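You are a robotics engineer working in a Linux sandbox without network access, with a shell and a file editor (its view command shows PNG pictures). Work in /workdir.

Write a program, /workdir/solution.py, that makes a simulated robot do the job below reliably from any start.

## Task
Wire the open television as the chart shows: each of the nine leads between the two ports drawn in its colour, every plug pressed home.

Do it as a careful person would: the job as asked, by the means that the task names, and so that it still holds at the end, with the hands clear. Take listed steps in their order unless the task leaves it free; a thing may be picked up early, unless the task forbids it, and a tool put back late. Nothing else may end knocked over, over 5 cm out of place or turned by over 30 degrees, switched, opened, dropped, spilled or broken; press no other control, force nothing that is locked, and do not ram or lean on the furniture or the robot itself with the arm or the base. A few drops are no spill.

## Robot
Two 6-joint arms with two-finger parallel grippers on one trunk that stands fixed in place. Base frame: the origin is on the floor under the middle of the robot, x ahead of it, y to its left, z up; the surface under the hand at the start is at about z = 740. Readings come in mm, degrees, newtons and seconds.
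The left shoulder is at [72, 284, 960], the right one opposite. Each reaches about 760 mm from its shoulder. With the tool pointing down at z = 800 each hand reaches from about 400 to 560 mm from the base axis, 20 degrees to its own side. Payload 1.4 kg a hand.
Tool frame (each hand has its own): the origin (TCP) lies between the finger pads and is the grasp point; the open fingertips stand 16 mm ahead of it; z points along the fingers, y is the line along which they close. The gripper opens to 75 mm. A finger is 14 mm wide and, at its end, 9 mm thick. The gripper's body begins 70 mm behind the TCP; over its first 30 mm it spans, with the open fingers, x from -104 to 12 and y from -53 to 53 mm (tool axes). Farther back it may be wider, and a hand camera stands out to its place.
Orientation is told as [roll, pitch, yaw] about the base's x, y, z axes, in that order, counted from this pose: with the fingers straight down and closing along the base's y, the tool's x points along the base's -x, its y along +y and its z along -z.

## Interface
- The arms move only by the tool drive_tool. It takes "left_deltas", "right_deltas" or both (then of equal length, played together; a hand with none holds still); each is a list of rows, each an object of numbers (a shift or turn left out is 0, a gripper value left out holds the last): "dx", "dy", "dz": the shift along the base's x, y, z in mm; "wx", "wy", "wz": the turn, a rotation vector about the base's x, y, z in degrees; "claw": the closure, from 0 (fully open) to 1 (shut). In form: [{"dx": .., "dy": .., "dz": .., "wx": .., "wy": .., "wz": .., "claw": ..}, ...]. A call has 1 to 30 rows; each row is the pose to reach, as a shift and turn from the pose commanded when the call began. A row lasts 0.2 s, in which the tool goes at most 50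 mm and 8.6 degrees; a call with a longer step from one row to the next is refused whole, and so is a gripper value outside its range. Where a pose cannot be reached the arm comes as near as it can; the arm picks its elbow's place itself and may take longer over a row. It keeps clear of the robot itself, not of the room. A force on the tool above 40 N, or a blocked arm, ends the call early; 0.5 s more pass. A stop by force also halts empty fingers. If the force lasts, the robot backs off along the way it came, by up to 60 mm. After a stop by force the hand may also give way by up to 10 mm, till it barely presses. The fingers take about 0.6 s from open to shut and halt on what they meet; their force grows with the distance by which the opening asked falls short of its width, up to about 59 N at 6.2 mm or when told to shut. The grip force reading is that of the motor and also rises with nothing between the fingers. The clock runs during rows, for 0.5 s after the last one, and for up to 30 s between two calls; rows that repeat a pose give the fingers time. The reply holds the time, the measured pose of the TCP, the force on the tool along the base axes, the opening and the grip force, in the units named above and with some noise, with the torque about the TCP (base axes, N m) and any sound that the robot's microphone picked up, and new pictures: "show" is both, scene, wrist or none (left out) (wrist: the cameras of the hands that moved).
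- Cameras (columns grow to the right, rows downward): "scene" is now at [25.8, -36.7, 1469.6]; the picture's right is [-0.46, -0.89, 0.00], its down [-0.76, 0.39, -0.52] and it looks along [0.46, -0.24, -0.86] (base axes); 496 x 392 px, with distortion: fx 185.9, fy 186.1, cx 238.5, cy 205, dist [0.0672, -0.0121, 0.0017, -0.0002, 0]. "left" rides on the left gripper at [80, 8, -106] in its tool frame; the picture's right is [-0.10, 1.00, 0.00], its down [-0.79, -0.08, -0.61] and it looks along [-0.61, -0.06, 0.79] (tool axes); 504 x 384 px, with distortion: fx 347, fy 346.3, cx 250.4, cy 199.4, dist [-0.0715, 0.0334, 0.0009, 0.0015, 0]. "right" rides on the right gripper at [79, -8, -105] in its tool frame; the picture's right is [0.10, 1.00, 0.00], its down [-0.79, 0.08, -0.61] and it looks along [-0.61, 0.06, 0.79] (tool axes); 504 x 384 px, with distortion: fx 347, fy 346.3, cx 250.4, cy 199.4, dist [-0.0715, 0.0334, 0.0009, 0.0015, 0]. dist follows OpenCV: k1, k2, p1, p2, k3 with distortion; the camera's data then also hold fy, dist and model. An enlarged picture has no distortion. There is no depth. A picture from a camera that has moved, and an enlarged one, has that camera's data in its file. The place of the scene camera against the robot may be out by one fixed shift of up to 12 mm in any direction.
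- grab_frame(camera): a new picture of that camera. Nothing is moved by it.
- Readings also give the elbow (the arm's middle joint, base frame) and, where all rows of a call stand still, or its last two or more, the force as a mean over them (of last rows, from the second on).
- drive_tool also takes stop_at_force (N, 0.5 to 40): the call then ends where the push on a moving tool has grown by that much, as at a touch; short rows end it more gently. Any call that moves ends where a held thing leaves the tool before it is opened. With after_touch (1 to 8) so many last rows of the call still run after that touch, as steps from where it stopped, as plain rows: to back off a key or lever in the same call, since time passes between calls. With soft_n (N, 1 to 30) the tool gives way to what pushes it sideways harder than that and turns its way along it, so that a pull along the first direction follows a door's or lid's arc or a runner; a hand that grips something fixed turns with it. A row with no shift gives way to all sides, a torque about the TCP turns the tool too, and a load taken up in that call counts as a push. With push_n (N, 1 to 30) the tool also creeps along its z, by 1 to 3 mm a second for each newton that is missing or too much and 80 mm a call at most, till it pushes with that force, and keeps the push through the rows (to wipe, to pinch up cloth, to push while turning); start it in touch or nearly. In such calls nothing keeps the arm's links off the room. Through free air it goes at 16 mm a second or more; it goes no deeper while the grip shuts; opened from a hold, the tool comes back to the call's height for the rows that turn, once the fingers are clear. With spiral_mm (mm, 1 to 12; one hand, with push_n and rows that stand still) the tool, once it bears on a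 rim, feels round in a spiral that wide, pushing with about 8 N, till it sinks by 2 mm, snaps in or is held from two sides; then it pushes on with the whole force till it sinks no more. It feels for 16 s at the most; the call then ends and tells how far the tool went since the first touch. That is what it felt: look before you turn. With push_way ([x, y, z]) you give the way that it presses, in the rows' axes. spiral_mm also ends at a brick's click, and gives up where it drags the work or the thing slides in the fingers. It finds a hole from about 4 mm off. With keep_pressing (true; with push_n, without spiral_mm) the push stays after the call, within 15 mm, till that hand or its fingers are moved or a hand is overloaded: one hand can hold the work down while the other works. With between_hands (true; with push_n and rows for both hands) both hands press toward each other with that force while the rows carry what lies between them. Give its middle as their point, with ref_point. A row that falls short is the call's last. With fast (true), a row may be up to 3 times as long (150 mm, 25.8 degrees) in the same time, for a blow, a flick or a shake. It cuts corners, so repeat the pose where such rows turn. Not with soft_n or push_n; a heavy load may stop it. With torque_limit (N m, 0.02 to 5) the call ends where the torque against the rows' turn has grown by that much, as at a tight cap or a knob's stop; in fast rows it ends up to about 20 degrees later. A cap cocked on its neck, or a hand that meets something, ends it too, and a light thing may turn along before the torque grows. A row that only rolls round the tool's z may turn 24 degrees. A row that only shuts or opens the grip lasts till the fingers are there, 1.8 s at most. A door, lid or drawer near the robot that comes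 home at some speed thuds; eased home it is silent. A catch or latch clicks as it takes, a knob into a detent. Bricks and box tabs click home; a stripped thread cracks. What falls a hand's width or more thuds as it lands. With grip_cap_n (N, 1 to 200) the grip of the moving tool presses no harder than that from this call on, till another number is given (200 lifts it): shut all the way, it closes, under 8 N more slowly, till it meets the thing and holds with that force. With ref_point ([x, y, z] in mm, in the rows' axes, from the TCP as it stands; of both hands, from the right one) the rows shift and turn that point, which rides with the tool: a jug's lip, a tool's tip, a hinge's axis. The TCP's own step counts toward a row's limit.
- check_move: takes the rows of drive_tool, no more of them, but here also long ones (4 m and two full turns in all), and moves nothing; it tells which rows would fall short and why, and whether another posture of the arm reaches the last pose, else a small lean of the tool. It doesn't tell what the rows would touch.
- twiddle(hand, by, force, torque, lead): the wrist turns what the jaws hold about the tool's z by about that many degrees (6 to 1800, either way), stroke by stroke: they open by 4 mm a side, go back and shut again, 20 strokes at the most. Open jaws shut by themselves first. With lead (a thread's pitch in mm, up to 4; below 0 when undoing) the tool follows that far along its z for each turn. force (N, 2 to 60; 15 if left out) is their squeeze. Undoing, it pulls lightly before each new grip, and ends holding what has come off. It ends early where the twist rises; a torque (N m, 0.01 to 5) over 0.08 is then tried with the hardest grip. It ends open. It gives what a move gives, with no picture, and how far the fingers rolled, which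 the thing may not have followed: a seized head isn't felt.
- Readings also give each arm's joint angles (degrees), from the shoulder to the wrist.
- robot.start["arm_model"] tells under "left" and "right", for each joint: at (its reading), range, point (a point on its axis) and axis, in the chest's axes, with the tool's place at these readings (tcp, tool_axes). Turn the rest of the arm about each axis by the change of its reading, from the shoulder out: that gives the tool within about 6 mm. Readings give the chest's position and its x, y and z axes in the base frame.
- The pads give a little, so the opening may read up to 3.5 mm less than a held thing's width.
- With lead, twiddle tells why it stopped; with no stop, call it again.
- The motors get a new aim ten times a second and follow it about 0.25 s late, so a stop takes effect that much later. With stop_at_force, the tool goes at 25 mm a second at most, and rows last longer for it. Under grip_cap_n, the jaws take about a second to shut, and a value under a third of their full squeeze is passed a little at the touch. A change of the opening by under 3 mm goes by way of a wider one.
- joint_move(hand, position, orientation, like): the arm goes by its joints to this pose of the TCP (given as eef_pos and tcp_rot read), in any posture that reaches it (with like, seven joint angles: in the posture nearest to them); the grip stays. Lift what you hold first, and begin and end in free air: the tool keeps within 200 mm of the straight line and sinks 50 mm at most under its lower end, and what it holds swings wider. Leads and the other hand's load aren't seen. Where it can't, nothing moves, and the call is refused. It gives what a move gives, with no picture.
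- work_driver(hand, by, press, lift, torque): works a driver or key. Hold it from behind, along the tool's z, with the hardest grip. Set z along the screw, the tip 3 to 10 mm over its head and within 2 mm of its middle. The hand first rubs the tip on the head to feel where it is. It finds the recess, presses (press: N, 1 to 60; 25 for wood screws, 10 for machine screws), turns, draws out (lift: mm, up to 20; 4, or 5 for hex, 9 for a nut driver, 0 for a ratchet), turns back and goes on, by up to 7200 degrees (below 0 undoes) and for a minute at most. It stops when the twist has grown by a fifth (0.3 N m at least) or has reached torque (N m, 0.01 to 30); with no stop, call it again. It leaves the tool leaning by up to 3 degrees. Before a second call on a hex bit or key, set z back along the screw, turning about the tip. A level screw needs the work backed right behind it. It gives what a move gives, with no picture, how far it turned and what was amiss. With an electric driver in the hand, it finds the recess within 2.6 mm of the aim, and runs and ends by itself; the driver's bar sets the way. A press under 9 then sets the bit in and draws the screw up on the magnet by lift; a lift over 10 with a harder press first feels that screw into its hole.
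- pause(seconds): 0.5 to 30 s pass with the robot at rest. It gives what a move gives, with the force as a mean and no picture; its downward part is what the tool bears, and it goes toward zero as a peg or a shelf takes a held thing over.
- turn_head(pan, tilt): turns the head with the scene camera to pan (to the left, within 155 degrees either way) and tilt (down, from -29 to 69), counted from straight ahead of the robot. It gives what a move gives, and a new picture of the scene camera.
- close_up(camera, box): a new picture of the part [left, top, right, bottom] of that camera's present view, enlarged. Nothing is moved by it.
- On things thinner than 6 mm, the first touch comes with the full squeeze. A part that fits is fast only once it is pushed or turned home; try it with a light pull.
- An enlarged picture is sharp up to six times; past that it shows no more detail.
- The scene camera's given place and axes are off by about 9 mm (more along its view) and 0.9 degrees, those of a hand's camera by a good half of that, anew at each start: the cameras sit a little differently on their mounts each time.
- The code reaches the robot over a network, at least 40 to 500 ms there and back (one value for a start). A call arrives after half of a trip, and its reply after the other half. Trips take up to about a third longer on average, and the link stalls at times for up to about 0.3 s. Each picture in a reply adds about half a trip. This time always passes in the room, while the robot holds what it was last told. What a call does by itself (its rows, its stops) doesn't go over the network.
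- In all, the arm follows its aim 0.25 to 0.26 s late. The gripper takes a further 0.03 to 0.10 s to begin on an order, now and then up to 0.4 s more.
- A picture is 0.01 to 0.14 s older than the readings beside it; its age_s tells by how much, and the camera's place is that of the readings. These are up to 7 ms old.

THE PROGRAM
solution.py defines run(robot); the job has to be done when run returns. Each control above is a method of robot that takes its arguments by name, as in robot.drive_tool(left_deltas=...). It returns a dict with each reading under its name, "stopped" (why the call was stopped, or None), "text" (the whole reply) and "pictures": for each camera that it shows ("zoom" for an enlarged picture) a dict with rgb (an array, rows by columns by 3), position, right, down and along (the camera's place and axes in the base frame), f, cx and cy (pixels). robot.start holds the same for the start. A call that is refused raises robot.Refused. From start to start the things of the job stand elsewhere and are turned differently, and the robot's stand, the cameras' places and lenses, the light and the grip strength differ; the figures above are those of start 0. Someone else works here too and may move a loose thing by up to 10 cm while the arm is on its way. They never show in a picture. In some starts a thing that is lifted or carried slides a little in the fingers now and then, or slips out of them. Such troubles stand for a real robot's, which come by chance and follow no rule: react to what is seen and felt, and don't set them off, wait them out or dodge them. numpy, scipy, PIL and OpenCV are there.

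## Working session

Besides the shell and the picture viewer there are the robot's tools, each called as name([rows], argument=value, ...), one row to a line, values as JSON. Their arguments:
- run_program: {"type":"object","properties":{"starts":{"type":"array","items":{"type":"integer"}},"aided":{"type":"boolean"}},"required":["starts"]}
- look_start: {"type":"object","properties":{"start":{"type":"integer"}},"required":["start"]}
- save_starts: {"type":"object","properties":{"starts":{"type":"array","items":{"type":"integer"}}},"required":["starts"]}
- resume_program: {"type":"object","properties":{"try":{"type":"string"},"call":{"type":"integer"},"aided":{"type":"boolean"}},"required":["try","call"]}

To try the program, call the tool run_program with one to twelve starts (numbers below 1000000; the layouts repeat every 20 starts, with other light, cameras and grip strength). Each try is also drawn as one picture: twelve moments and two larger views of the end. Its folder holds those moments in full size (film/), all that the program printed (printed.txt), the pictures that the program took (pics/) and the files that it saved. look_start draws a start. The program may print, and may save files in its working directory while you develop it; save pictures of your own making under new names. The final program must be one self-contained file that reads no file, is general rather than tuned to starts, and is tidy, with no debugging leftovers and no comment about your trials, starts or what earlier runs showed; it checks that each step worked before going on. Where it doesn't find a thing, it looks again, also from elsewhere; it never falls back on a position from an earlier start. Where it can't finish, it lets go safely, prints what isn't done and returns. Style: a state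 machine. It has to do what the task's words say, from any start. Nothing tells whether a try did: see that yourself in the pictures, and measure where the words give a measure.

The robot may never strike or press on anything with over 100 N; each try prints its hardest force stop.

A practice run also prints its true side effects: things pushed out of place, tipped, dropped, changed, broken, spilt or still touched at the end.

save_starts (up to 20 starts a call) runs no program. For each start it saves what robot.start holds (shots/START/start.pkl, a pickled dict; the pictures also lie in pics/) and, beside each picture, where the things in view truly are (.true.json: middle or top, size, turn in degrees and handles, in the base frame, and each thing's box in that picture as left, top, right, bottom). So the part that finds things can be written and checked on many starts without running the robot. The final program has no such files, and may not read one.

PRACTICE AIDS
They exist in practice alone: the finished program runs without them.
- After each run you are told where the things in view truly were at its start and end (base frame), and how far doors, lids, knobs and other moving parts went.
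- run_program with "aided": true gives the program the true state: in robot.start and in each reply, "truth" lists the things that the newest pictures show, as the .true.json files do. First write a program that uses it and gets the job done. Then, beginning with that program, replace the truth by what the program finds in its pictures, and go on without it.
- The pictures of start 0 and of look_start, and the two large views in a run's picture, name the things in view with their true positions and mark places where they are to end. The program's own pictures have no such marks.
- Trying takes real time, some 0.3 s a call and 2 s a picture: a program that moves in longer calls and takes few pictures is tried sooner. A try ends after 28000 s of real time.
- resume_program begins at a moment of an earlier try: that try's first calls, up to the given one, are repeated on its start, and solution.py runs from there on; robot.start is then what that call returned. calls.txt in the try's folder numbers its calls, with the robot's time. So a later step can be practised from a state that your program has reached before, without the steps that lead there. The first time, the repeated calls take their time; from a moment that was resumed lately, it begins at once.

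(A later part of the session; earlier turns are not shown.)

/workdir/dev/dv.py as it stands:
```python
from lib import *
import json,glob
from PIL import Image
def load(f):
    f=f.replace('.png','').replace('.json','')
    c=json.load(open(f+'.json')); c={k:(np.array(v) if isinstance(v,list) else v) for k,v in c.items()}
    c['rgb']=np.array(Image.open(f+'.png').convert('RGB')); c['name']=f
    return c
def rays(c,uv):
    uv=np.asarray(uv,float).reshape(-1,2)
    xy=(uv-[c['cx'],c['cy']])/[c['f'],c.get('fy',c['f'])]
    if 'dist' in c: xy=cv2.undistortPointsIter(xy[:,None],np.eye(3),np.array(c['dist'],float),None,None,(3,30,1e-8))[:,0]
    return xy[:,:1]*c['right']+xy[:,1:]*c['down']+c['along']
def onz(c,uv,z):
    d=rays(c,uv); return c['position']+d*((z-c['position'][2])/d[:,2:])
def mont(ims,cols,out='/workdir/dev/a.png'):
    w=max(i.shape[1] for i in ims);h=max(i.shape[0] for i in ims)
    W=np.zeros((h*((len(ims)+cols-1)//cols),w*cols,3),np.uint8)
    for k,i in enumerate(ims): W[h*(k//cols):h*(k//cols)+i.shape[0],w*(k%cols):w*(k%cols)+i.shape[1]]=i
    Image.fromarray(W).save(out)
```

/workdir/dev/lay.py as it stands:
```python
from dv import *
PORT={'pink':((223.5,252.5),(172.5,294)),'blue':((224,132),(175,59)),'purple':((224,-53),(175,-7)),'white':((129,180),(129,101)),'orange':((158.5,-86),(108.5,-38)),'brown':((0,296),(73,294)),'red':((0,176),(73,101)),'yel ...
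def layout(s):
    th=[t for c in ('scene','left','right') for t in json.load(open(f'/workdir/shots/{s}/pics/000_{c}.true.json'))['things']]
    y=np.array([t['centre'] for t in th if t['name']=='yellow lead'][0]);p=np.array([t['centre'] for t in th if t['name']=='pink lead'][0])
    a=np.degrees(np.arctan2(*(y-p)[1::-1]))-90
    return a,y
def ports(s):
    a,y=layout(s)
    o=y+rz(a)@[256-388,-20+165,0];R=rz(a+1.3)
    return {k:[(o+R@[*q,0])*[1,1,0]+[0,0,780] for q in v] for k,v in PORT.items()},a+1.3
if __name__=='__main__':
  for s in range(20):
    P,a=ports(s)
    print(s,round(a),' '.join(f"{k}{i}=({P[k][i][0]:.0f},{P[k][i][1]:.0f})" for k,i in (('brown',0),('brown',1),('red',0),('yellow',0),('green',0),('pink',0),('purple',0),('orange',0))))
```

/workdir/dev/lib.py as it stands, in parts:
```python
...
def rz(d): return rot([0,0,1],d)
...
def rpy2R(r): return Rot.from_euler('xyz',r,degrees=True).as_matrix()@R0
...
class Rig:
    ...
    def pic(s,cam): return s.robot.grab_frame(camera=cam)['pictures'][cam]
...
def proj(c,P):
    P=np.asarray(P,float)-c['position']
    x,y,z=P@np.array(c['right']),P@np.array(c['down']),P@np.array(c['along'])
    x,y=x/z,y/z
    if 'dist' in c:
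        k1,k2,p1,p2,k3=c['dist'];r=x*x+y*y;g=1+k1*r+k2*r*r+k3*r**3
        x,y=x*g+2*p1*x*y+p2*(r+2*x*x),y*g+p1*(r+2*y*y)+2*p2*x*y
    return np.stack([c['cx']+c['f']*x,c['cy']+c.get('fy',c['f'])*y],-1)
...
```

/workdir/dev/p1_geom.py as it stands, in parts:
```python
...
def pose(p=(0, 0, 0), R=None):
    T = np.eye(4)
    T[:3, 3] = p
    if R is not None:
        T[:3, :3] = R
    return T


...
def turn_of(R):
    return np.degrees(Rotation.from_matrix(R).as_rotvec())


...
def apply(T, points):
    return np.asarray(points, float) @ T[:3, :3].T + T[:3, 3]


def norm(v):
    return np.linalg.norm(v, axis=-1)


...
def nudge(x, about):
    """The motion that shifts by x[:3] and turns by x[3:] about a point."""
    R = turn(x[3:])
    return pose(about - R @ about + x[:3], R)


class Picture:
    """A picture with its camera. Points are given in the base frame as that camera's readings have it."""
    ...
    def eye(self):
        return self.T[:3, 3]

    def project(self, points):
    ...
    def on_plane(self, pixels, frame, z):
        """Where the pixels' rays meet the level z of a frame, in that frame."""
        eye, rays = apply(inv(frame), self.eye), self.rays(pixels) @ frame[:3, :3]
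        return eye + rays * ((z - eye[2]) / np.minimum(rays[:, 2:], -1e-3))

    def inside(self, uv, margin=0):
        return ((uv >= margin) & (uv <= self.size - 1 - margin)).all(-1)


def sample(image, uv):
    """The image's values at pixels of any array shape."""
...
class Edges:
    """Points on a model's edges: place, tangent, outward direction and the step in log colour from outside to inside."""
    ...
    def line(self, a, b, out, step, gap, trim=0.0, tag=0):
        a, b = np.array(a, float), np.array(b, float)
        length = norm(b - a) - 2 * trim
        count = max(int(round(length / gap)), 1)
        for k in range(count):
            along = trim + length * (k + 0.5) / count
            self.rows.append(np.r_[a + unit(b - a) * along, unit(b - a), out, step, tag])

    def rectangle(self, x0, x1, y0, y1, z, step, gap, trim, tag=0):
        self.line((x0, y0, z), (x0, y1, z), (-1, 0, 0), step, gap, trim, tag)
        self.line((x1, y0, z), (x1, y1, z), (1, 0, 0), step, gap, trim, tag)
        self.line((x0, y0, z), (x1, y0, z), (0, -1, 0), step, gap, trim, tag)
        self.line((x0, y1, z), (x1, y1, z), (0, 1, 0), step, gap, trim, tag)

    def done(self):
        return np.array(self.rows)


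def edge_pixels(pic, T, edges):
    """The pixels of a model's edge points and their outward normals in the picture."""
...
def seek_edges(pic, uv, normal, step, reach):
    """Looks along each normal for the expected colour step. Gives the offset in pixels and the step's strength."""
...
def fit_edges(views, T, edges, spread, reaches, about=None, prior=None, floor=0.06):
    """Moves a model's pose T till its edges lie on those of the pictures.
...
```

View /workdir/dev/a.png

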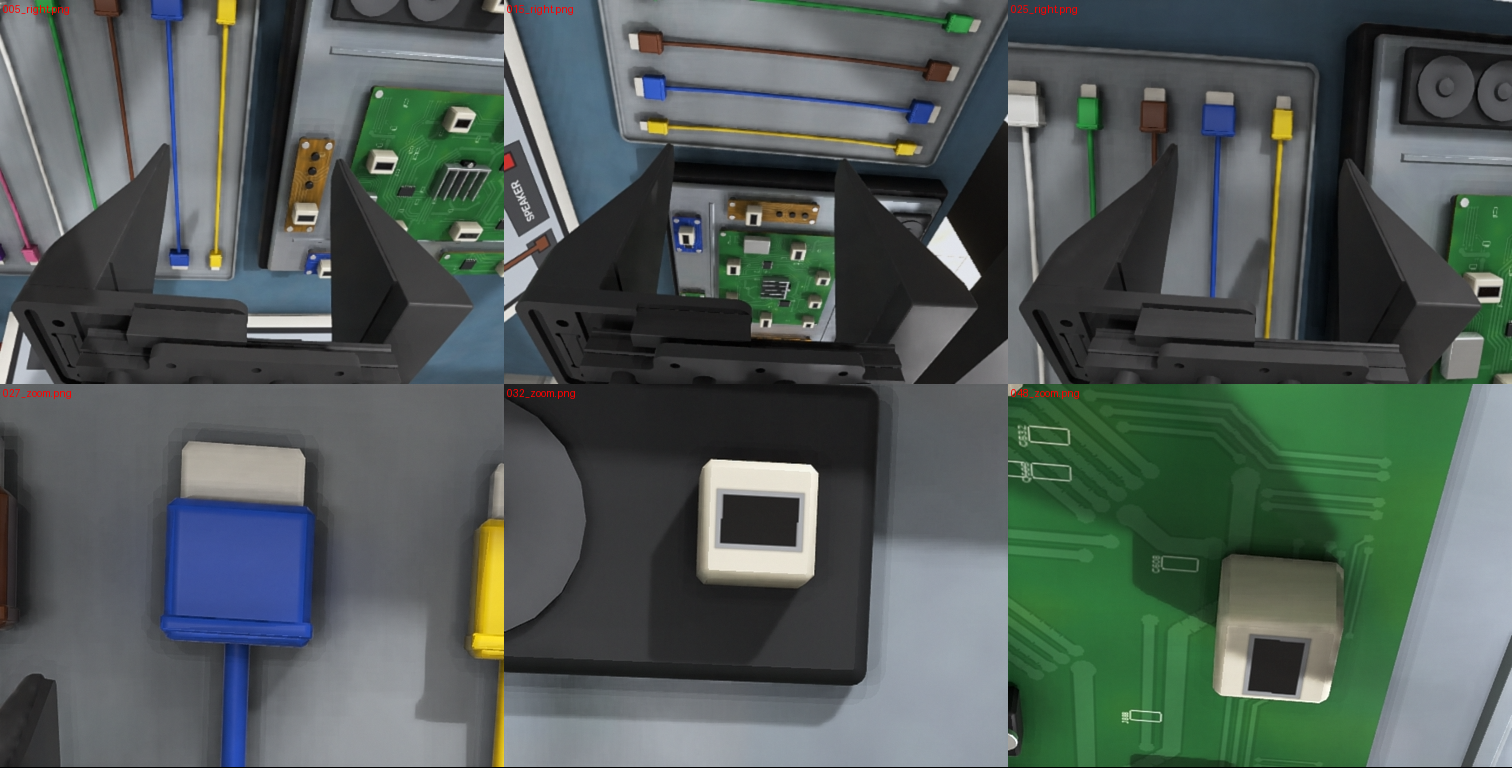

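View /workdir/dev/b.png

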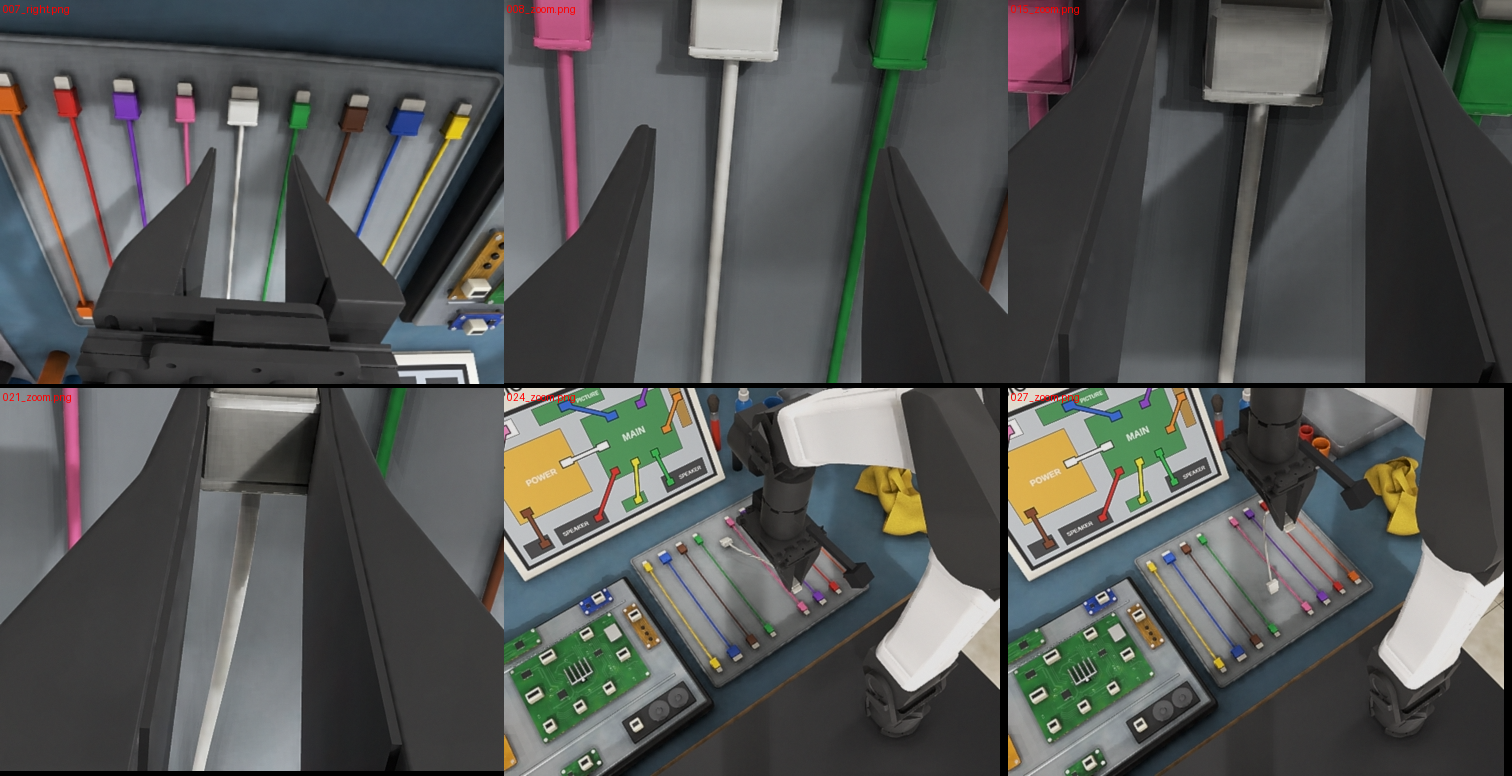

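```bash
cd /workdir/dev; cat ba1.py; python -c "
import pickle
d=pickle.load(open('ba1.pkl','rb'));print(type(d),len(d))
for x in d: print(type(x), (x.keys() if hasattr(x,'keys') else len(x)))
"
```

```text
from dv import *
from lay import PORT
from scipy.optimize import least_squares
from scipy import ndimage as ni
N=[k+str(i) for k in PORT for i in (0,1)]; P=np.array([[*PORT[k][i],0] for k in PORT for i in (0,1)],float)
RT=rz(1.3); OT=np.array([256,-20,780.])
def totv(c):
    c=dict(c); c['position']=RT.T@(c['position']-OT)
    for k in ('right','down','along'): c[k]=RT.T@c[k]
    return c
def slots(c):
    out=[]; g=c['rgb'].min(2).astype(np.float32); g=cv2.resize(g,None,fx=3,fy=3,interpolation=cv2.INTER_CUBIC)
    for th in (130,110,150,170,90,200,70):
        cs,hi=cv2.findContours((g>th).astype(np.uint8),cv2.RETR_CCOMP,cv2.CHAIN_APPROX_NONE)
        for k,cn in enumerate(cs):
            if hi[0,k,3]<0: continue
            A=cv2.contourArea(cn)
            if A<150 or A/cv2.contourArea(cv2.convexHull(cn))<.93: continue
            M=cv2.moments(cn);p=(np.array([M['m10'],M['m01']])/M['m00']+.5)/3-.5
            if all(np.linalg.norm(p-o)>4 for o in out): out.append(p)
    return np.array(out).reshape(-1,2)
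def moved(c,x):
    R=Rot.from_rotvec(np.radians(x[3:])).as_matrix();c=dict(c)
    c['position']=c['position']+x[:3]
    for k in ('right','down','along'): c[k]=R@c[k]
    return c
if __name__=='__main__':
  fs=[f'../runs/006_start0/pics/{k:03d}_left' for k in (20,22,24,27,29,31,34,37)]+[f'../runs/011_start0/pics/{k:03d}_right' for k in (5,7,10,12,15,17,20,22,31,36,47)]+[f'../runs/004_start0/pics/{k:03d}_zoom' for k in (11,12,13,14)]
  cams=[];obs=[]
  for f in fs:
    c=totv(load(f)); s=slots(c)
    if len(s)<4: continue
    X=onz(c,s,0); d=X[:,None,:2]-P[None,:,:2]
    cand=d[np.linalg.norm(d,axis=2)<35]
    if not len(cand): continue
    best=max(cand,key=lambda o:(np.linalg.norm(d-o,axis=2)<11).sum())
    D=np.linalg.norm(d-best,axis=2); o=[(len(cams),j,s[D[:,j].argmin()]) for j in range(18) if D[:,j].min()<14]
    if len(o)>=4: cams.append(c);obs+=o
    print(f[-20:],len(o),best)
  def res(x):
    Q=np.c_[x[:36].reshape(-1,2),np.zeros(18)];C=x[36:].reshape(-1,6);cs=[moved(c,k) for c,k in zip(cams,C)]
    r=np.concatenate([(proj(cs[i],Q[j])-u)/.2 for i,j,u in obs])
    return np.r_[r,(C/[8,8,8,3,3,3]).ravel(),(Q-P).ravel()/30,Q[N.index('green0'),:2]*10,(Q[N.index('green1'),0]-Q[N.index('brown1'),0])*10]
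  s=least_squares(res,np.r_[P[:,:2].ravel(),np.zeros(6*len(cams))],loss='soft_l1')
  r=abs(s.fun[:2*len(obs)])*.2;print(np.median(r),np.sort(r)[-8:])
  Q=s.x[:36].reshape(-1,2);print(dict(zip(N,Q.round(2).tolist())))
  cams=[moved(c,k) for c,k in zip(cams,s.x[36:].reshape(-1,6))]
  print(s.x[36:].reshape(-1,6))
  pickle.dump((N,Q,cams),open('ba1.pkl','wb'))
  xs=np.arange(260,-40,-1/3);ys=np.arange(350,-130,-1/3);G=np.stack(np.broadcast_arrays(xs[:,None],ys[None,:],-10.),-1)
  st=[]
  for c in cams:
    uv=proj(c,G).astype(np.float32); im=cv2.remap(c['rgb'],uv[...,0],uv[...,1],cv2.INTER_CUBIC).astype(np.float32)
    d=G-c['position'];ok=(uv[...,0]>0)&(uv[...,0]<495)&(uv[...,1]>0)&(uv[...,1]<383)&(d@c['along']>.7*np.linalg.norm(d,axis=2))
    if 'dist' in c: ok&=(uv[...,1]<145)|((abs(uv[...,0]-252)<75)&(uv[...,1]<330))
    im[~ok]=np.nan; st.append(im)
  Image.fromarray(np.nan_to_num(np.nanmedian(st,0)).astype(np.uint8)).save('a.png')
<class 'tuple'> 3
<class 'list'> 18
<class 'numpy.ndarray'> 18
<class 'list'> 19
```

```bash
cd /workdir/dev; cat > ortho.py <<'E'
from dv import *
import sys
N,Q,cams=pickle.load(open('ba1.pkl','rb'))
Q=Q/1.004
for c in cams: c['position']=c['position']/1.004
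print(dict(zip(N,Q.round(2).tolist())))
z=float(sys.argv[1])
k=3
xs=np.arange(260,-50,-1/k);ys=np.arange(360,-135,-1/k);G=np.stack(np.broadcast_arrays(xs[:,None],ys[None,:],z),-1)
st=[]
for c in cams:
    uv=proj(c,G).astype(np.float32); im=cv2.remap(c['rgb'],uv[...,0],uv[...,1],cv2.INTER_CUBIC).astype(np.float32)
    d=G-c['position'];ok=(uv[...,0]>0)&(uv[...,0]<495)&(uv[...,1]>0)&(uv[...,1]<383)&(d@c['along']>.7*np.linalg.norm(d,axis=2))
    if 'dist' in c: ok&=(uv[...,1]<145)|((abs(uv[...,0]-252)<75)&(uv[...,1]<330))
    im[~ok]=np.nan; st.append(im)
im=np.nan_to_num(np.nanmedian(st,0)).astype(np.uint8)
for x in range(-50,261,50): cv2.putText(im,str(x),(0,int((260-x)*k)+4),0,.5,(255,0,0),1); cv2.line(im,(35,int((260-x)*k)),(50,int((260-x)*k)),(255,0,0))
for y in range(-100,361,50): cv2.putText(im,str(y),(int((360-y)*k)-12,12),0,.5,(255,0,0),1); cv2.line(im,(int((360-y)*k),15),(int((360-y)*k),30),(255,0,0))
Image.fromarray(im).save('a.png')
E
python ortho.py -10 2>/dev/null
```

```text
{'pink0': [214.71, 243.83], 'pink1': [165.73, 283.88], 'blue0': [214.88, 128.04], 'blue1': [167.94, 57.95], 'purple0': [215.13, -49.99], 'purple1': [168.09, -6.0], 'white0': [123.85, 173.99], 'white1': [123.91, 98.01], 'orange0': [152.17, -81.96], 'orange1': [104.1, -35.98], 'brown0': [-0.05, 285.65], 'brown1': [70.03, 283.89], 'red0': [-0.09, 169.72], 'red1': [69.92, 97.93], 'yellow0': [-4.02, 79.93], 'yellow1': [69.99, 51.91], 'green0': [-0.0, 0.0], 'green1': [70.04, 5.92]}
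```

View /workdir/dev/a.png

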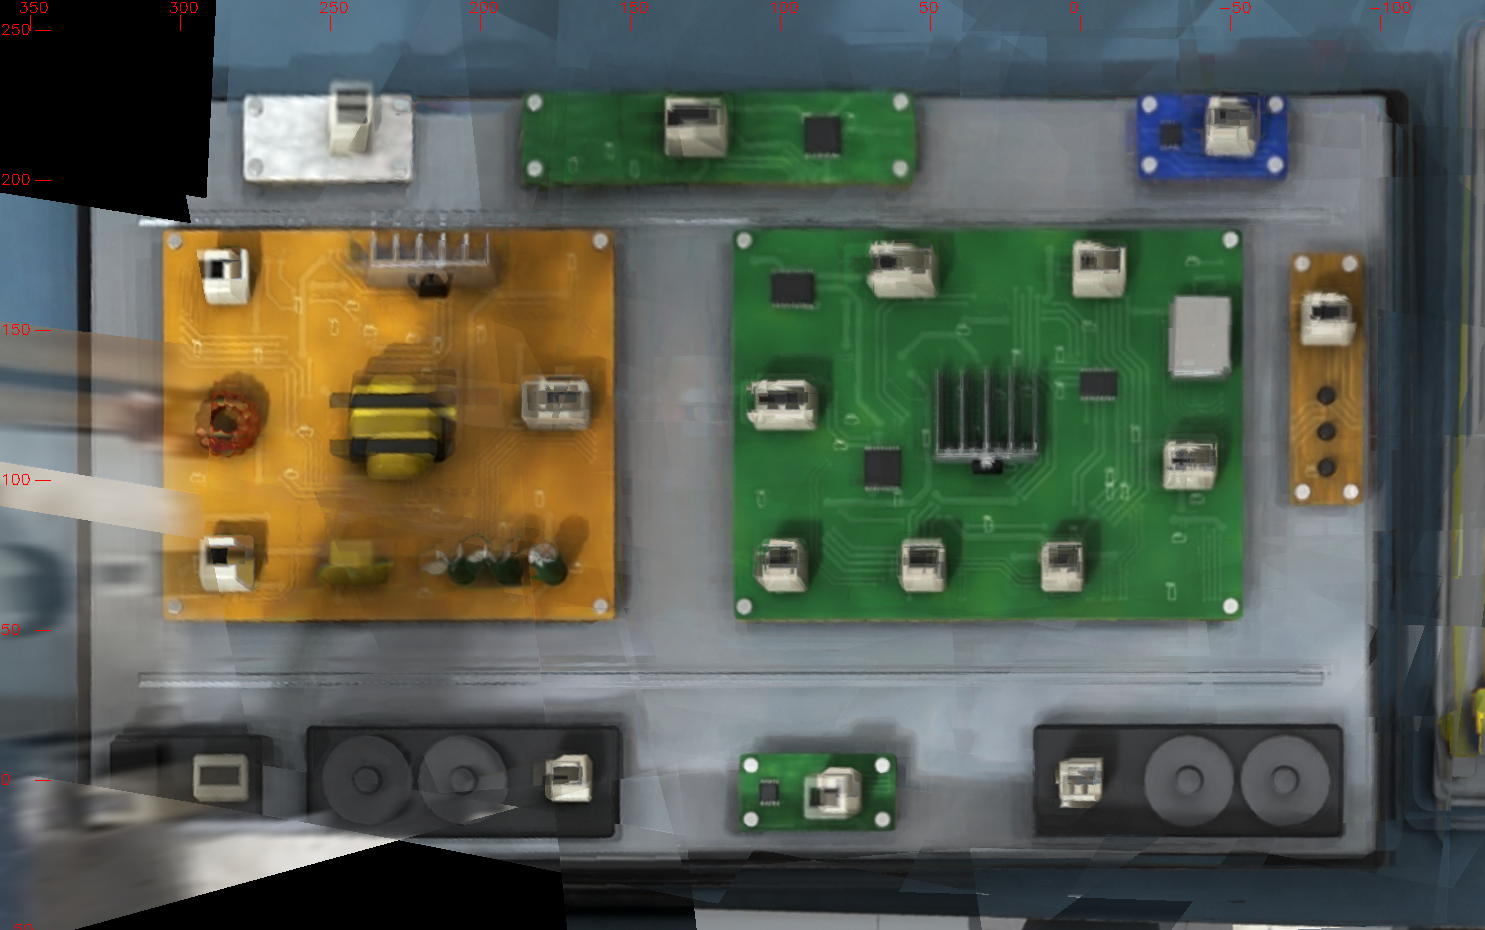

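```bash
cd /workdir/dev; cat > fitrect.py <<'E'
from dv import load,mont,pickle
from p1_geom import *
from scipy.optimize import least_squares
np.set_printoptions(precision=2,suppress=True,linewidth=170)
N,Q,cams=pickle.load(open('ba1.pkl','rb'))
for c in cams: c['position']=c['position']/1.004
pics=[Picture(c) for c in cams]
G,O,B,K,W=(-.5,.7,-.2),(.55,.25,-.8),(-.5,-.3,.8),(-.33,-.33,-.33),(.33,.33,.33)
R={'main':([54,184,-55,115,-10],G),'power':([54,184,155,305,-10],O),'white':([200,229,222,278,-10],W),'pic':([200,229,55,185,-10],G),'blue':([200,229,-69,-19,-10],B),
'keys':([92,176,-95,-70,-10],O),'spR':([-18.5,18.5,-88,15,-10],K),'spL':([-18.5,18.5,153,258,-10],K),'inlet':([-14,14,270,324,-10],K),'small':([-16.5,8.5,61,113,-10],G)}
def ok(p,uv):
    m=p.inside(uv,4)
    if p.dist.any(): m&=(uv[:,1]<140)|((abs(uv[:,0]-252)<70)&(uv[:,1]<290))
    return m
for name,(r,step) in R.items():
    r=np.array(r,float)
    for reach in (4,2,2):
        E=Edges();E.rectangle(*r,step,3,3);E=E.done();obs=[];steps=[]
        for p in pics:
            uv,n=edge_pixels(p,np.eye(4),E);o,st=seek_edges(p,uv,n,E[:,9:12],reach)
            m=ok(p,uv)&(st>.1)&((E[:,:3]-p.eye)@p.T[:3,2]>50);obs.append((uv+o[:,None]*n,n,m))
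            u=(uv+o[:,None]*n)[m]
            if m.any(): steps.append(sample(p.log,u-3*n[m])-sample(p.log,u+3*n[m]))
        def res(x):
            P=E[:,:3].copy();out=E[:,6:9]
            P[:,0]+=x[0]*(out[:,0]<0)+x[1]*(out[:,0]>0);P[:,1]+=x[2]*(out[:,1]<0)+x[3]*(out[:,1]>0);P[:,2]+=x[4]
            return np.concatenate([((p.project(P)-u)*n).sum(1)[m]/.4 for p,(u,n,m) in zip(pics,obs)]+[x/3])
        s=least_squares(res,np.zeros(5),loss='cauchy');r+=s.x
    print(name,r,len(s.fun),np.median(abs(s.fun))*.4,np.median(np.concatenate(steps),0))
E
python fitrect.py
```

```text
main [ 54.29 184.19 -53.96 115.77 -11.26] 1509 0.16554338399230814 [-0.57  0.03 -0.52]
power [ 53.89 184.94 155.67 305.99 -12.39] 614 0.18531949821033156 [ 0.54  0.2  -0.68]
white [200.9  229.66 222.57 279.05 -11.46] 86 0.060341355325557136 [0.88 0.84 0.76]
pic [200.7  231.07  56.03 185.78 -12.02] 357 0.24001993203180644 [-0.24  0.31 -0.28]
blue [201.67 230.6  -69.19 -18.97 -11.56] 212 0.22807209708339926 [-0.41 -0.12  0.43]
keys [ 92.11 176.71 -94.16 -69.85 -11.93] 481 0.2759651240083424 [ 0.34  0.06 -0.55]
spR [-19.46  19.1  -88.24  16.01 -13.54] 518 0.30051433744202766 [-0.73 -0.77 -0.8 ]
spL [-18.91  19.3  153.58 258.01 -14.63] 227 0.15225887459307247 [-0.78 -0.81 -0.83]
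inlet [-16.53  16.29 268.51 324.74 -14.59] 79 0.15531544145005027 [-0.59 -0.62 -0.63]
small [-16.95   9.04  61.88 113.75 -11.5 ] 229 0.19572947469693452 [-0.42  0.05 -0.41]
```

```bash
cd /workdir/dev; cat > p2_tv.py <<'E'


# ---------------------------------------------------------------- the television
# The set's frame: x away from its speakers' edge, y along that edge, z = 0 at the ports' tops.

BOARD_Z = -11.5
GREEN, AMBER, BLUE = (-0.45, 0.75, -0.3), (0.55, 0.15, -0.7), (-0.55, -0.15, 0.7)
BLACK, WHITE = (-0.33, -0.33, -0.33), (0.33, 0.33, 0.33)
BOARDS = [  # x from, x to, y from, y to, z, colour against the chassis
    (54.2, 184.2, -54, 116, BOARD_Z, GREEN),
    (54, 184.5, 155.8, 306, BOARD_Z, AMBER),
    (201, 229.5, 222.6, 279, BOARD_Z, WHITE),
    (200.5, 230.5, 56, 186, BOARD_Z, GREEN),
    (201.5, 230.3, -69, -19, BOARD_Z, BLUE),
    (92, 176.4, -94, -70, BOARD_Z, AMBER),
    (-17, 9, 62, 114, BOARD_Z, GREEN),
    (-19.2, 19.2, -88.2, 16, -13.5, BLACK),
    (-19.2, 19.2, 153.8, 258, -13.5, BLACK),
    (-16.3, 16.3, 268.5, 324.5, -13.5, BLACK),
]
SOCKETS = np.array([  # x, y and the width of the plug that fits
    (0, 0, 11), (-4, 80, 11), (0, 170, 11), (0, 286, 14), (70, 6, 11), (70, 52, 11),
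    (70, 98, 11), (70, 284, 14), (104, -36, 14), (124, 98, 18), (124, 174, 18), (152, -82, 14),
    (168, -6, 14), (168, 58, 18), (166, 284, 11), (215, -50, 14), (215, 128, 18), (215, 244, 11),
], float)
SLOT_DEPTH, SLOT_PLAY = 5.6, 2.4  # a slot's size along x; how much narrower than its plug's body it is


def board_edges():
    edges = Edges()
    for *outline, colour in BOARDS:
        edges.rectangle(*outline, colour, gap=7, trim=3)
    return edges.done()


def slot_edges(sockets, gap=2.5):
    edges = Edges()
    for x, y, width in sockets:
        a, b = SLOT_DEPTH / 2 + 0.25, (width - SLOT_PLAY) / 2 + 0.25
        edges.rectangle(x - a, x + a, y - b, y + b, 0, BLACK, gap, trim=0.8)
    return edges.done()


BOARD_EDGES = board_edges()
SET_EDGES = np.vstack([BOARD_EDGES, slot_edges(SOCKETS)])


def search_set(pic, T, hidden, reach, yaws):
    """Slides and turns the set in its own plane to where the boards' colours fit best."""
    cell, low, high = 2.0, np.array([-25.0, -100.0]), np.array([237.0, 330.0])
    shape = tuple(((high - low) / cell).astype(int))
    model = np.zeros((*shape, 3), np.float32)
    for x0, x1, y0, y1, _, colour in BOARDS:
        (i0, j0), (i1, j1) = np.round((np.array([[x0, y0], [x1, y1]]) - low) / cell).astype(int)
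        model[i0:i1, j0:j1] = colour

    def detail(image):
        return cv2.GaussianBlur(image, (0, 0), 1) - cv2.GaussianBlur(image, (0, 0), 5)

    model, pad = detail(model), int(reach / cell)
    i, j = np.meshgrid(np.arange(-pad, shape[0] + pad), np.arange(-pad, shape[1] + pad), indexing="ij")
    grid = np.dstack([low[0] + (i + 0.5) * cell, low[1] + (j + 0.5) * cell, np.full(i.shape, BOARD_Z)])
    pivot = np.append((low + high) / 2, 0)
    best = -np.inf, T
    for yaw in yaws:
        turned = T @ nudge(np.array([0, 0, 0, 0, 0, yaw], float), pivot)
        uv = pic.project(apply(turned, grid))
        seen = (pic.inside(uv) & ~hidden(uv)).astype(np.uint8)
        flat = np.clip(detail(sample(pic.log, uv)), -0.2, 0.2) * cv2.erode(seen, np.ones((5, 5), np.uint8))[..., None]
        score = cv2.matchTemplate(flat, model, cv2.TM_CCORR)
        a, b = np.unravel_index(score.argmax(), score.shape)
        if score[a, b] > best[0]:
            best = score[a, b], turned @ pose([(a - pad) * cell, (b - pad) * cell, 0])
    return best[1]


def locate_set(pic, T, hidden, reach=30, yaws=(-6, -3, 0, 3, 6), spread=(20, 20, 15, 4, 4, 5)):
    """The set's pose from one picture and a guess T, with the share of its edges that fit and its uncertainty."""
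    start = search_set(pic, T, hidden, reach, yaws)
    views = [(pic, np.eye(4), lambda uv, _: ~hidden(uv))]
    about = pic.on_plane(pic.c * [1, 0.7], start, 0)[0]
    rough = fit_edges(views, start, BOARD_EDGES, spread, (12, 8, 5), about)[0]
    return fit_edges(views, rough, SET_EDGES, spread, (4, 3, 2), about, prior=start)
E
cat > all.py <<'E'
import glob,os
for _f in sorted(glob.glob(os.path.dirname(os.path.abspath(__file__))+'/p[0-8]_*.py')): exec(compile(open(_f).read(),_f,'exec'))
from dv import load,mont,pickle,rpy2R,json
np.set_printoptions(precision=2,suppress=True,linewidth=170)
def show(T): return np.r_[T[:3,3],turn_of(T[:3,:3])].round(2)
def dots(pic,P,k=1,col=(255,0,0),im=None):
    im=cv2.resize(pic.rgb,None,fx=k,fy=k,interpolation=cv2.INTER_CUBIC) if im is None else im
    for u in pic.project(P): cv2.circle(im,tuple(((u+.5)*k*16-8).astype(int)),12,col,-1,cv2.LINE_AA,4)
    return im
E
cat > t.py <<'E'
from all import *
import time
fs=[f'../runs/006_start0/pics/{k:03d}_left' for k in (7,14,20,22,24,27,29,31,34,37,41)]+[f'../runs/011_start0/pics/{k:03d}_right' for k in (5,7,10,12,15,17,20,22,25,31,36,41,47)]
T0=pose([256,-20,780],rz(1.3))
hid=lambda uv:~((uv[...,1]<140)|((abs(uv[...,0]-252)<70)&(uv[...,1]<290)))
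ims=[]
for f in fs:
    p=Picture(load(f));t=time.time()
    T,share,d=locate_set(p,T0,hid)
    c=p.on_plane(p.c,T,0)[0]
    print(f[-9:],c[:2].round(),(apply(T,c)-apply(T0,c)).round(1),turn_of(T[:3,:3]).round(1),round(share,2),d,round(time.time()-t,2))
    ims.append(cv2.resize(dots(p,apply(T,SET_EDGES[:,:3])),None,fx=.6,fy=.6,interpolation=cv2.INTER_AREA))
mont(ims,5)
E
python t.py
```

```text
/007_left [  91. -317.] [ 33.8 -46.5  11.9] [-4.1  0.3  3.9] 0.43 [0.65 0.84 1.03 0.39 0.37 0.31] 0.11
/014_left [  91. -315.] [ 33.5 -45.7  12.5] [-4.2 -0.1  3.9] 0.43 [0.65 0.82 0.88 0.32 0.36 0.29] 0.1
/020_left [112. -11.] [ 5.1 -8.5 12.1] [-1.2 -2.5  4.3] 0.99 [0.13 0.13 0.29 0.17 0.16 0.07] 0.1
/022_left [206. -25.] [ 9.4 -8.1 15.8] [-1.  -2.7  4.6] 0.98 [0.14 0.15 0.25 0.21 0.25 0.09] 0.09
/024_left [202. 120.] [ 9.4 -1.1  9.4] [ 0.4 -2.6  4.4] 0.98 [0.15 0.12 0.26 0.19 0.21 0.08] 0.1
/027_left [107. 120.] [ 8.4 -4.3  9.9] [-0.2 -2.7  4.4] 0.96 [0.11 0.13 0.29 0.2  0.14 0.07] 0.11
/029_left [109. 235.] [9.9 3.1 8.7] [ 0.7 -2.6  4.6] 0.95 [0.13 0.16 0.38 0.3  0.16 0.08] 0.1
/031_left [215. 233.] [9.7 3.8 8.7] [ 0.8 -2.4  4.7] 0.99 [0.28 0.17 0.38 0.32 0.32 0.16] 0.1
/034_left [ 91. 251.] [ 6.1 -2.1  4.8] [ 1.3 -0.2  4.4] 0.95 [0.39 0.27 0.52 0.68 3.19 0.2 ] 0.12
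/037_left [97. 32.] [ 4.3 -8.1  3.2] [-2.2  5.8  3.4] 0.58 [0.28 0.25 0.51 0.48 0.3  0.22] 0.11
/041_left [306.   5.] [25.7  6.7  3.6] [ 2.4 -1.7  4.9] 0.22 [0.46 0.3  0.32 0.23 0.29 0.24] 0.13
005_right [ 136. -124.] [ 3.4 -2.1 -9.5] [-1.5  0.2  1.9] 0.94 [0.35 0.37 1.15 0.72 0.49 0.23] 0.12
007_right [ 190. -104.] [-3.  -4.  -7.2] [-2.8  1.   2.2] 0.99 [0.36 0.2  1.41 1.06 0.66 0.22] 0.11
010_right [120. -36.] [-5.1 -3.2 -6.7] [-2.3  0.6  2.4] 1.0 [0.16 0.14 0.48 0.33 0.26 0.07] 0.13
012_right [162.  11.] [ 1.9 -1.3 -8.1] [-2.4 -0.3  1.7] 0.97 [0.19 0.2  0.44 0.22 0.23 0.1 ] 0.14
015_right [ 153. -104.] [ -2.1  -4.4 -10.8] [-1.9 -0.5  1.9] 0.96 [0.8  1.18 2.23 0.72 0.49 0.3 ] 0.1
017_right [ 128. -104.] [ -6.1 -13.7   5.8] [-3.9  2.7  3.3] 0.76 [0.98 0.45 1.58 0.95 0.64 0.36] 0.1
020_right [151.  57.] [-0.7 -2.8 -5.8] [-2.1 -0.4  2. ] 0.99 [0.1  0.18 0.33 0.27 0.21 0.05] 0.1
022_right [237.  25.] [ 3.8 -3.2 -5.9] [-2.5 -0.3  1.3] 0.97 [0.2  0.16 0.36 0.22 0.35 0.13] 0.09
025_right [  58. -129.] [ -5.9 -31.3  -5.9] [-1.9  0.2  2.8] 0.71 [1.21 0.74 4.67 2.53 3.13 0.58] 0.09
031_right [45.  1.] [-7.4  0.7 -4.3] [-1.8 -1.   2.8] 0.96 [0.22 0.2  0.33 0.26 0.73 0.1 ] 0.09
036_right [106.   5.] [ 3.9  2.3 -5.2] [-2.1 -0.   1.6] 0.91 [0.13 0.22 0.46 0.34 0.22 0.1 ] 0.1
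041_right [ 30. -97.] [ 0.6  4.9 -8.7] [1.6 1.  2.1] 0.33 [0.69 2.46 2.01 0.66 0.62 0.27] 0.09
047_right [ 69. 103.] [ 0.7 11.8 -7.1] [-1.8 -0.9  0.8] 0.83 [0.1  0.27 0.19 0.07 0.11 0.05] 0.11
```

View /workdir/dev/a.png

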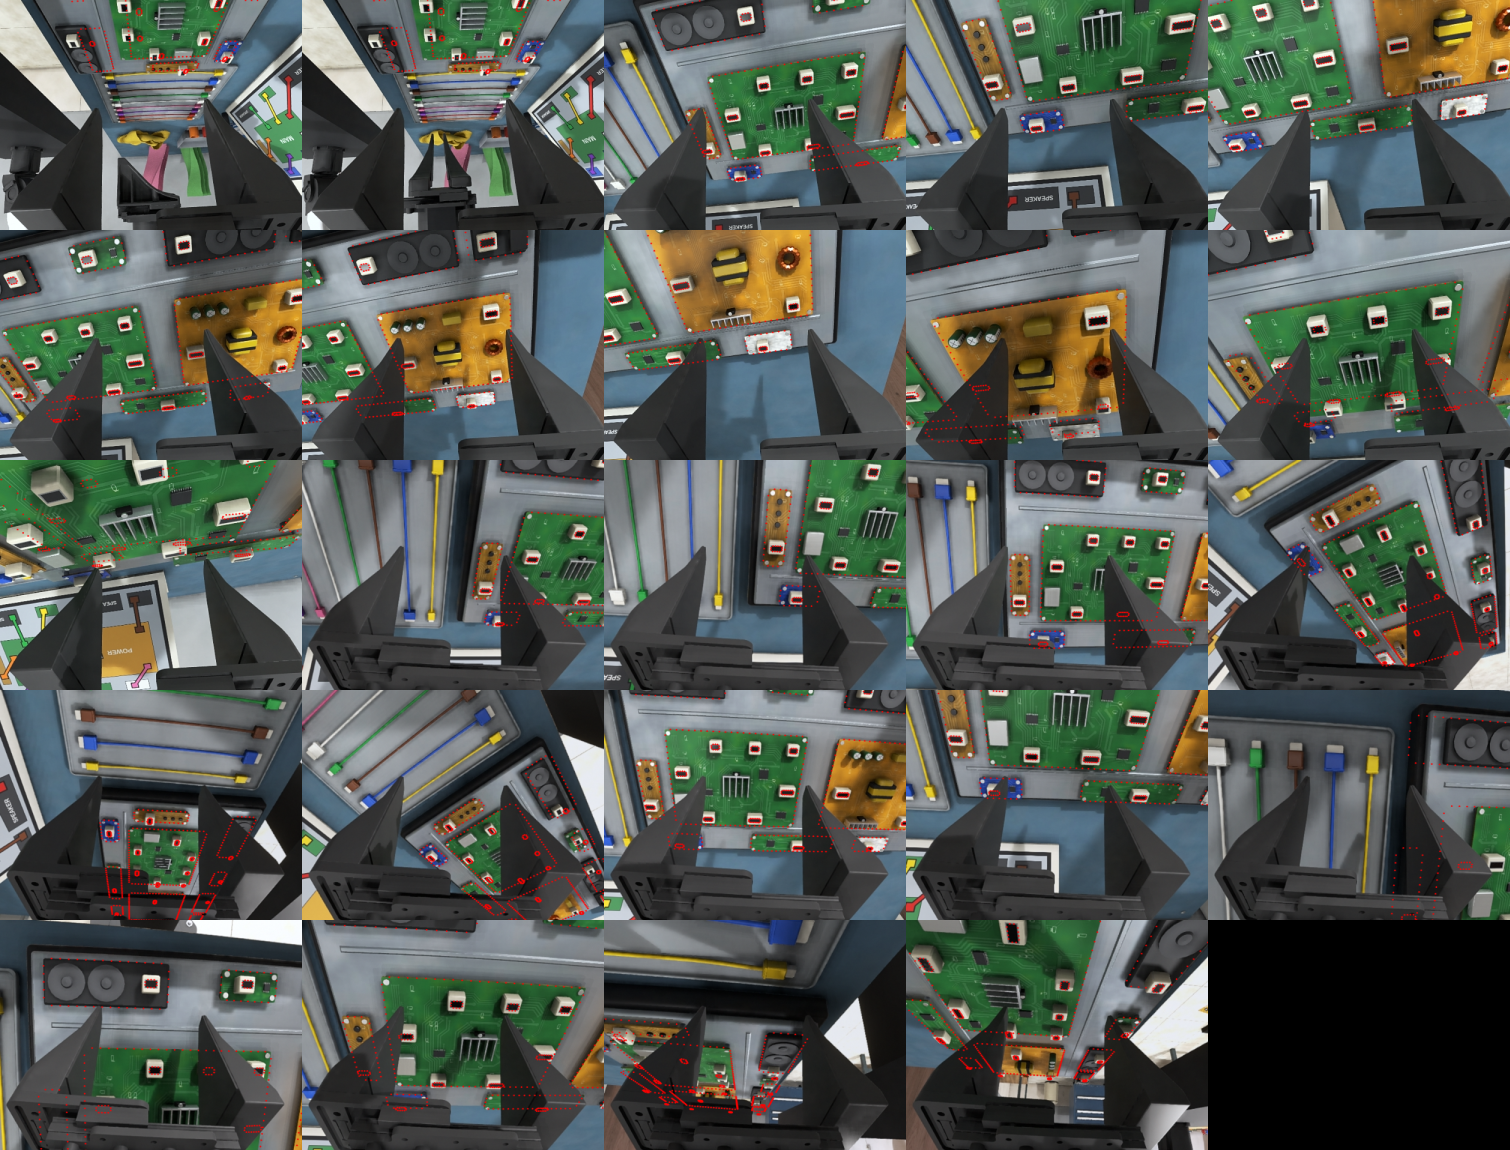

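```bash
cd /workdir/dev; cat ../runs/011_start0/pics/025_right.json; echo; cat ../runs/011_start0/pics/027_zoom.json; echo; cat > t.py <<'E'
from all import *
for h in ('left','right'):
  for s in (0,1,2):
    d=pickle.load(open(f'../shots/{s}/start.pkl','rb'))
    p=Picture(d['pictures'][h]);M=inv(pose(d[h+'_eef_pos'],rpy2R(d[h+'_tcp_rot'])))@p.T;print(h,show(M),p.f,p.c,p.dist)
p=Picture(load('../runs/011_start0/pics/025_right'))
for z in (26,27,28):
    q=Picture(load(f'../runs/011_start0/pics/0{z}_zoom'));print(show(inv(p.T)@q.T),q.f,q.c)
ims=[cv2.resize(load(f'../runs/011_start0/pics/0{z}_zoom')['rgb'],None,fx=1,fy=1) for z in (26,27,28,37,42)]+[load('../runs/007_start0/pics/015_zoom')['rgb']]
mont(ims,3)
E
python t.py
```

```text
{"position": [288.7, -188.1, 932.7], "right": [-0.0846, 0.9954, 0.045], "down": [0.9868, 0.0775, 0.1422], "along": [0.1381, 0.0565, -0.9888], "f": 347.0, "cx": 250.4, "cy": 199.4, "fy": 346.3, "dist": [-0.0715, 0.0334, 0.0009, 0.0015, 0], "model": "radial", "age_s": 0.028}
{"position": [288.7, -188.1, 932.7], "right": [-0.0846, 0.9954, 0.045], "down": [0.9868, 0.0775, 0.1422], "along": [0.1381, 0.0565, -0.9888], "f": 1526.4, "cx": 414.8, "cy": 538.7, "age_s": 0.024}
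left [  79.72    7.87 -106.2   -28.43  -31.38   91.81] [347.  346.3] [250.4 199.4] [-0.07  0.03  0.    0.    0.  ]
left [  79.78    7.26 -106.5   -28.51  -31.42   91.77] [347.  346.3] [250.4 199.4] [-0.07  0.03  0.    0.    0.  ]
left [  80.09    7.83 -106.18  -28.38  -31.5    91.76] [347.  346.3] [250.4 199.4] [-0.07  0.03  0.    0.    0.  ]
right [  78.93   -7.7  -104.37  -30.58  -27.73   81.17] [347.  346.3] [250.4 199.4] [-0.07  0.03  0.    0.    0.  ]
right [  79.6    -8.77 -105.87  -30.67  -27.69   81.12] [347.  346.3] [250.4 199.4] [-0.07  0.03  0.    0.    0.  ]
right [  79.93   -7.92 -106.07  -30.53  -27.77   81.06] [347.  346.3] [250.4 199.4] [-0.07  0.03  0.    0.    0.  ]
[0. 0. 0. 0. 0. 0.] [1517.2 1517.2] [116.6 511.8]
[0. 0. 0. 0. 0. 0.] [1526.4 1526.4] [414.8 538.7]
[0.   0.   0.   0.01 0.   0.  ] [1505.2 1505.2] [714.1 563.1]
```

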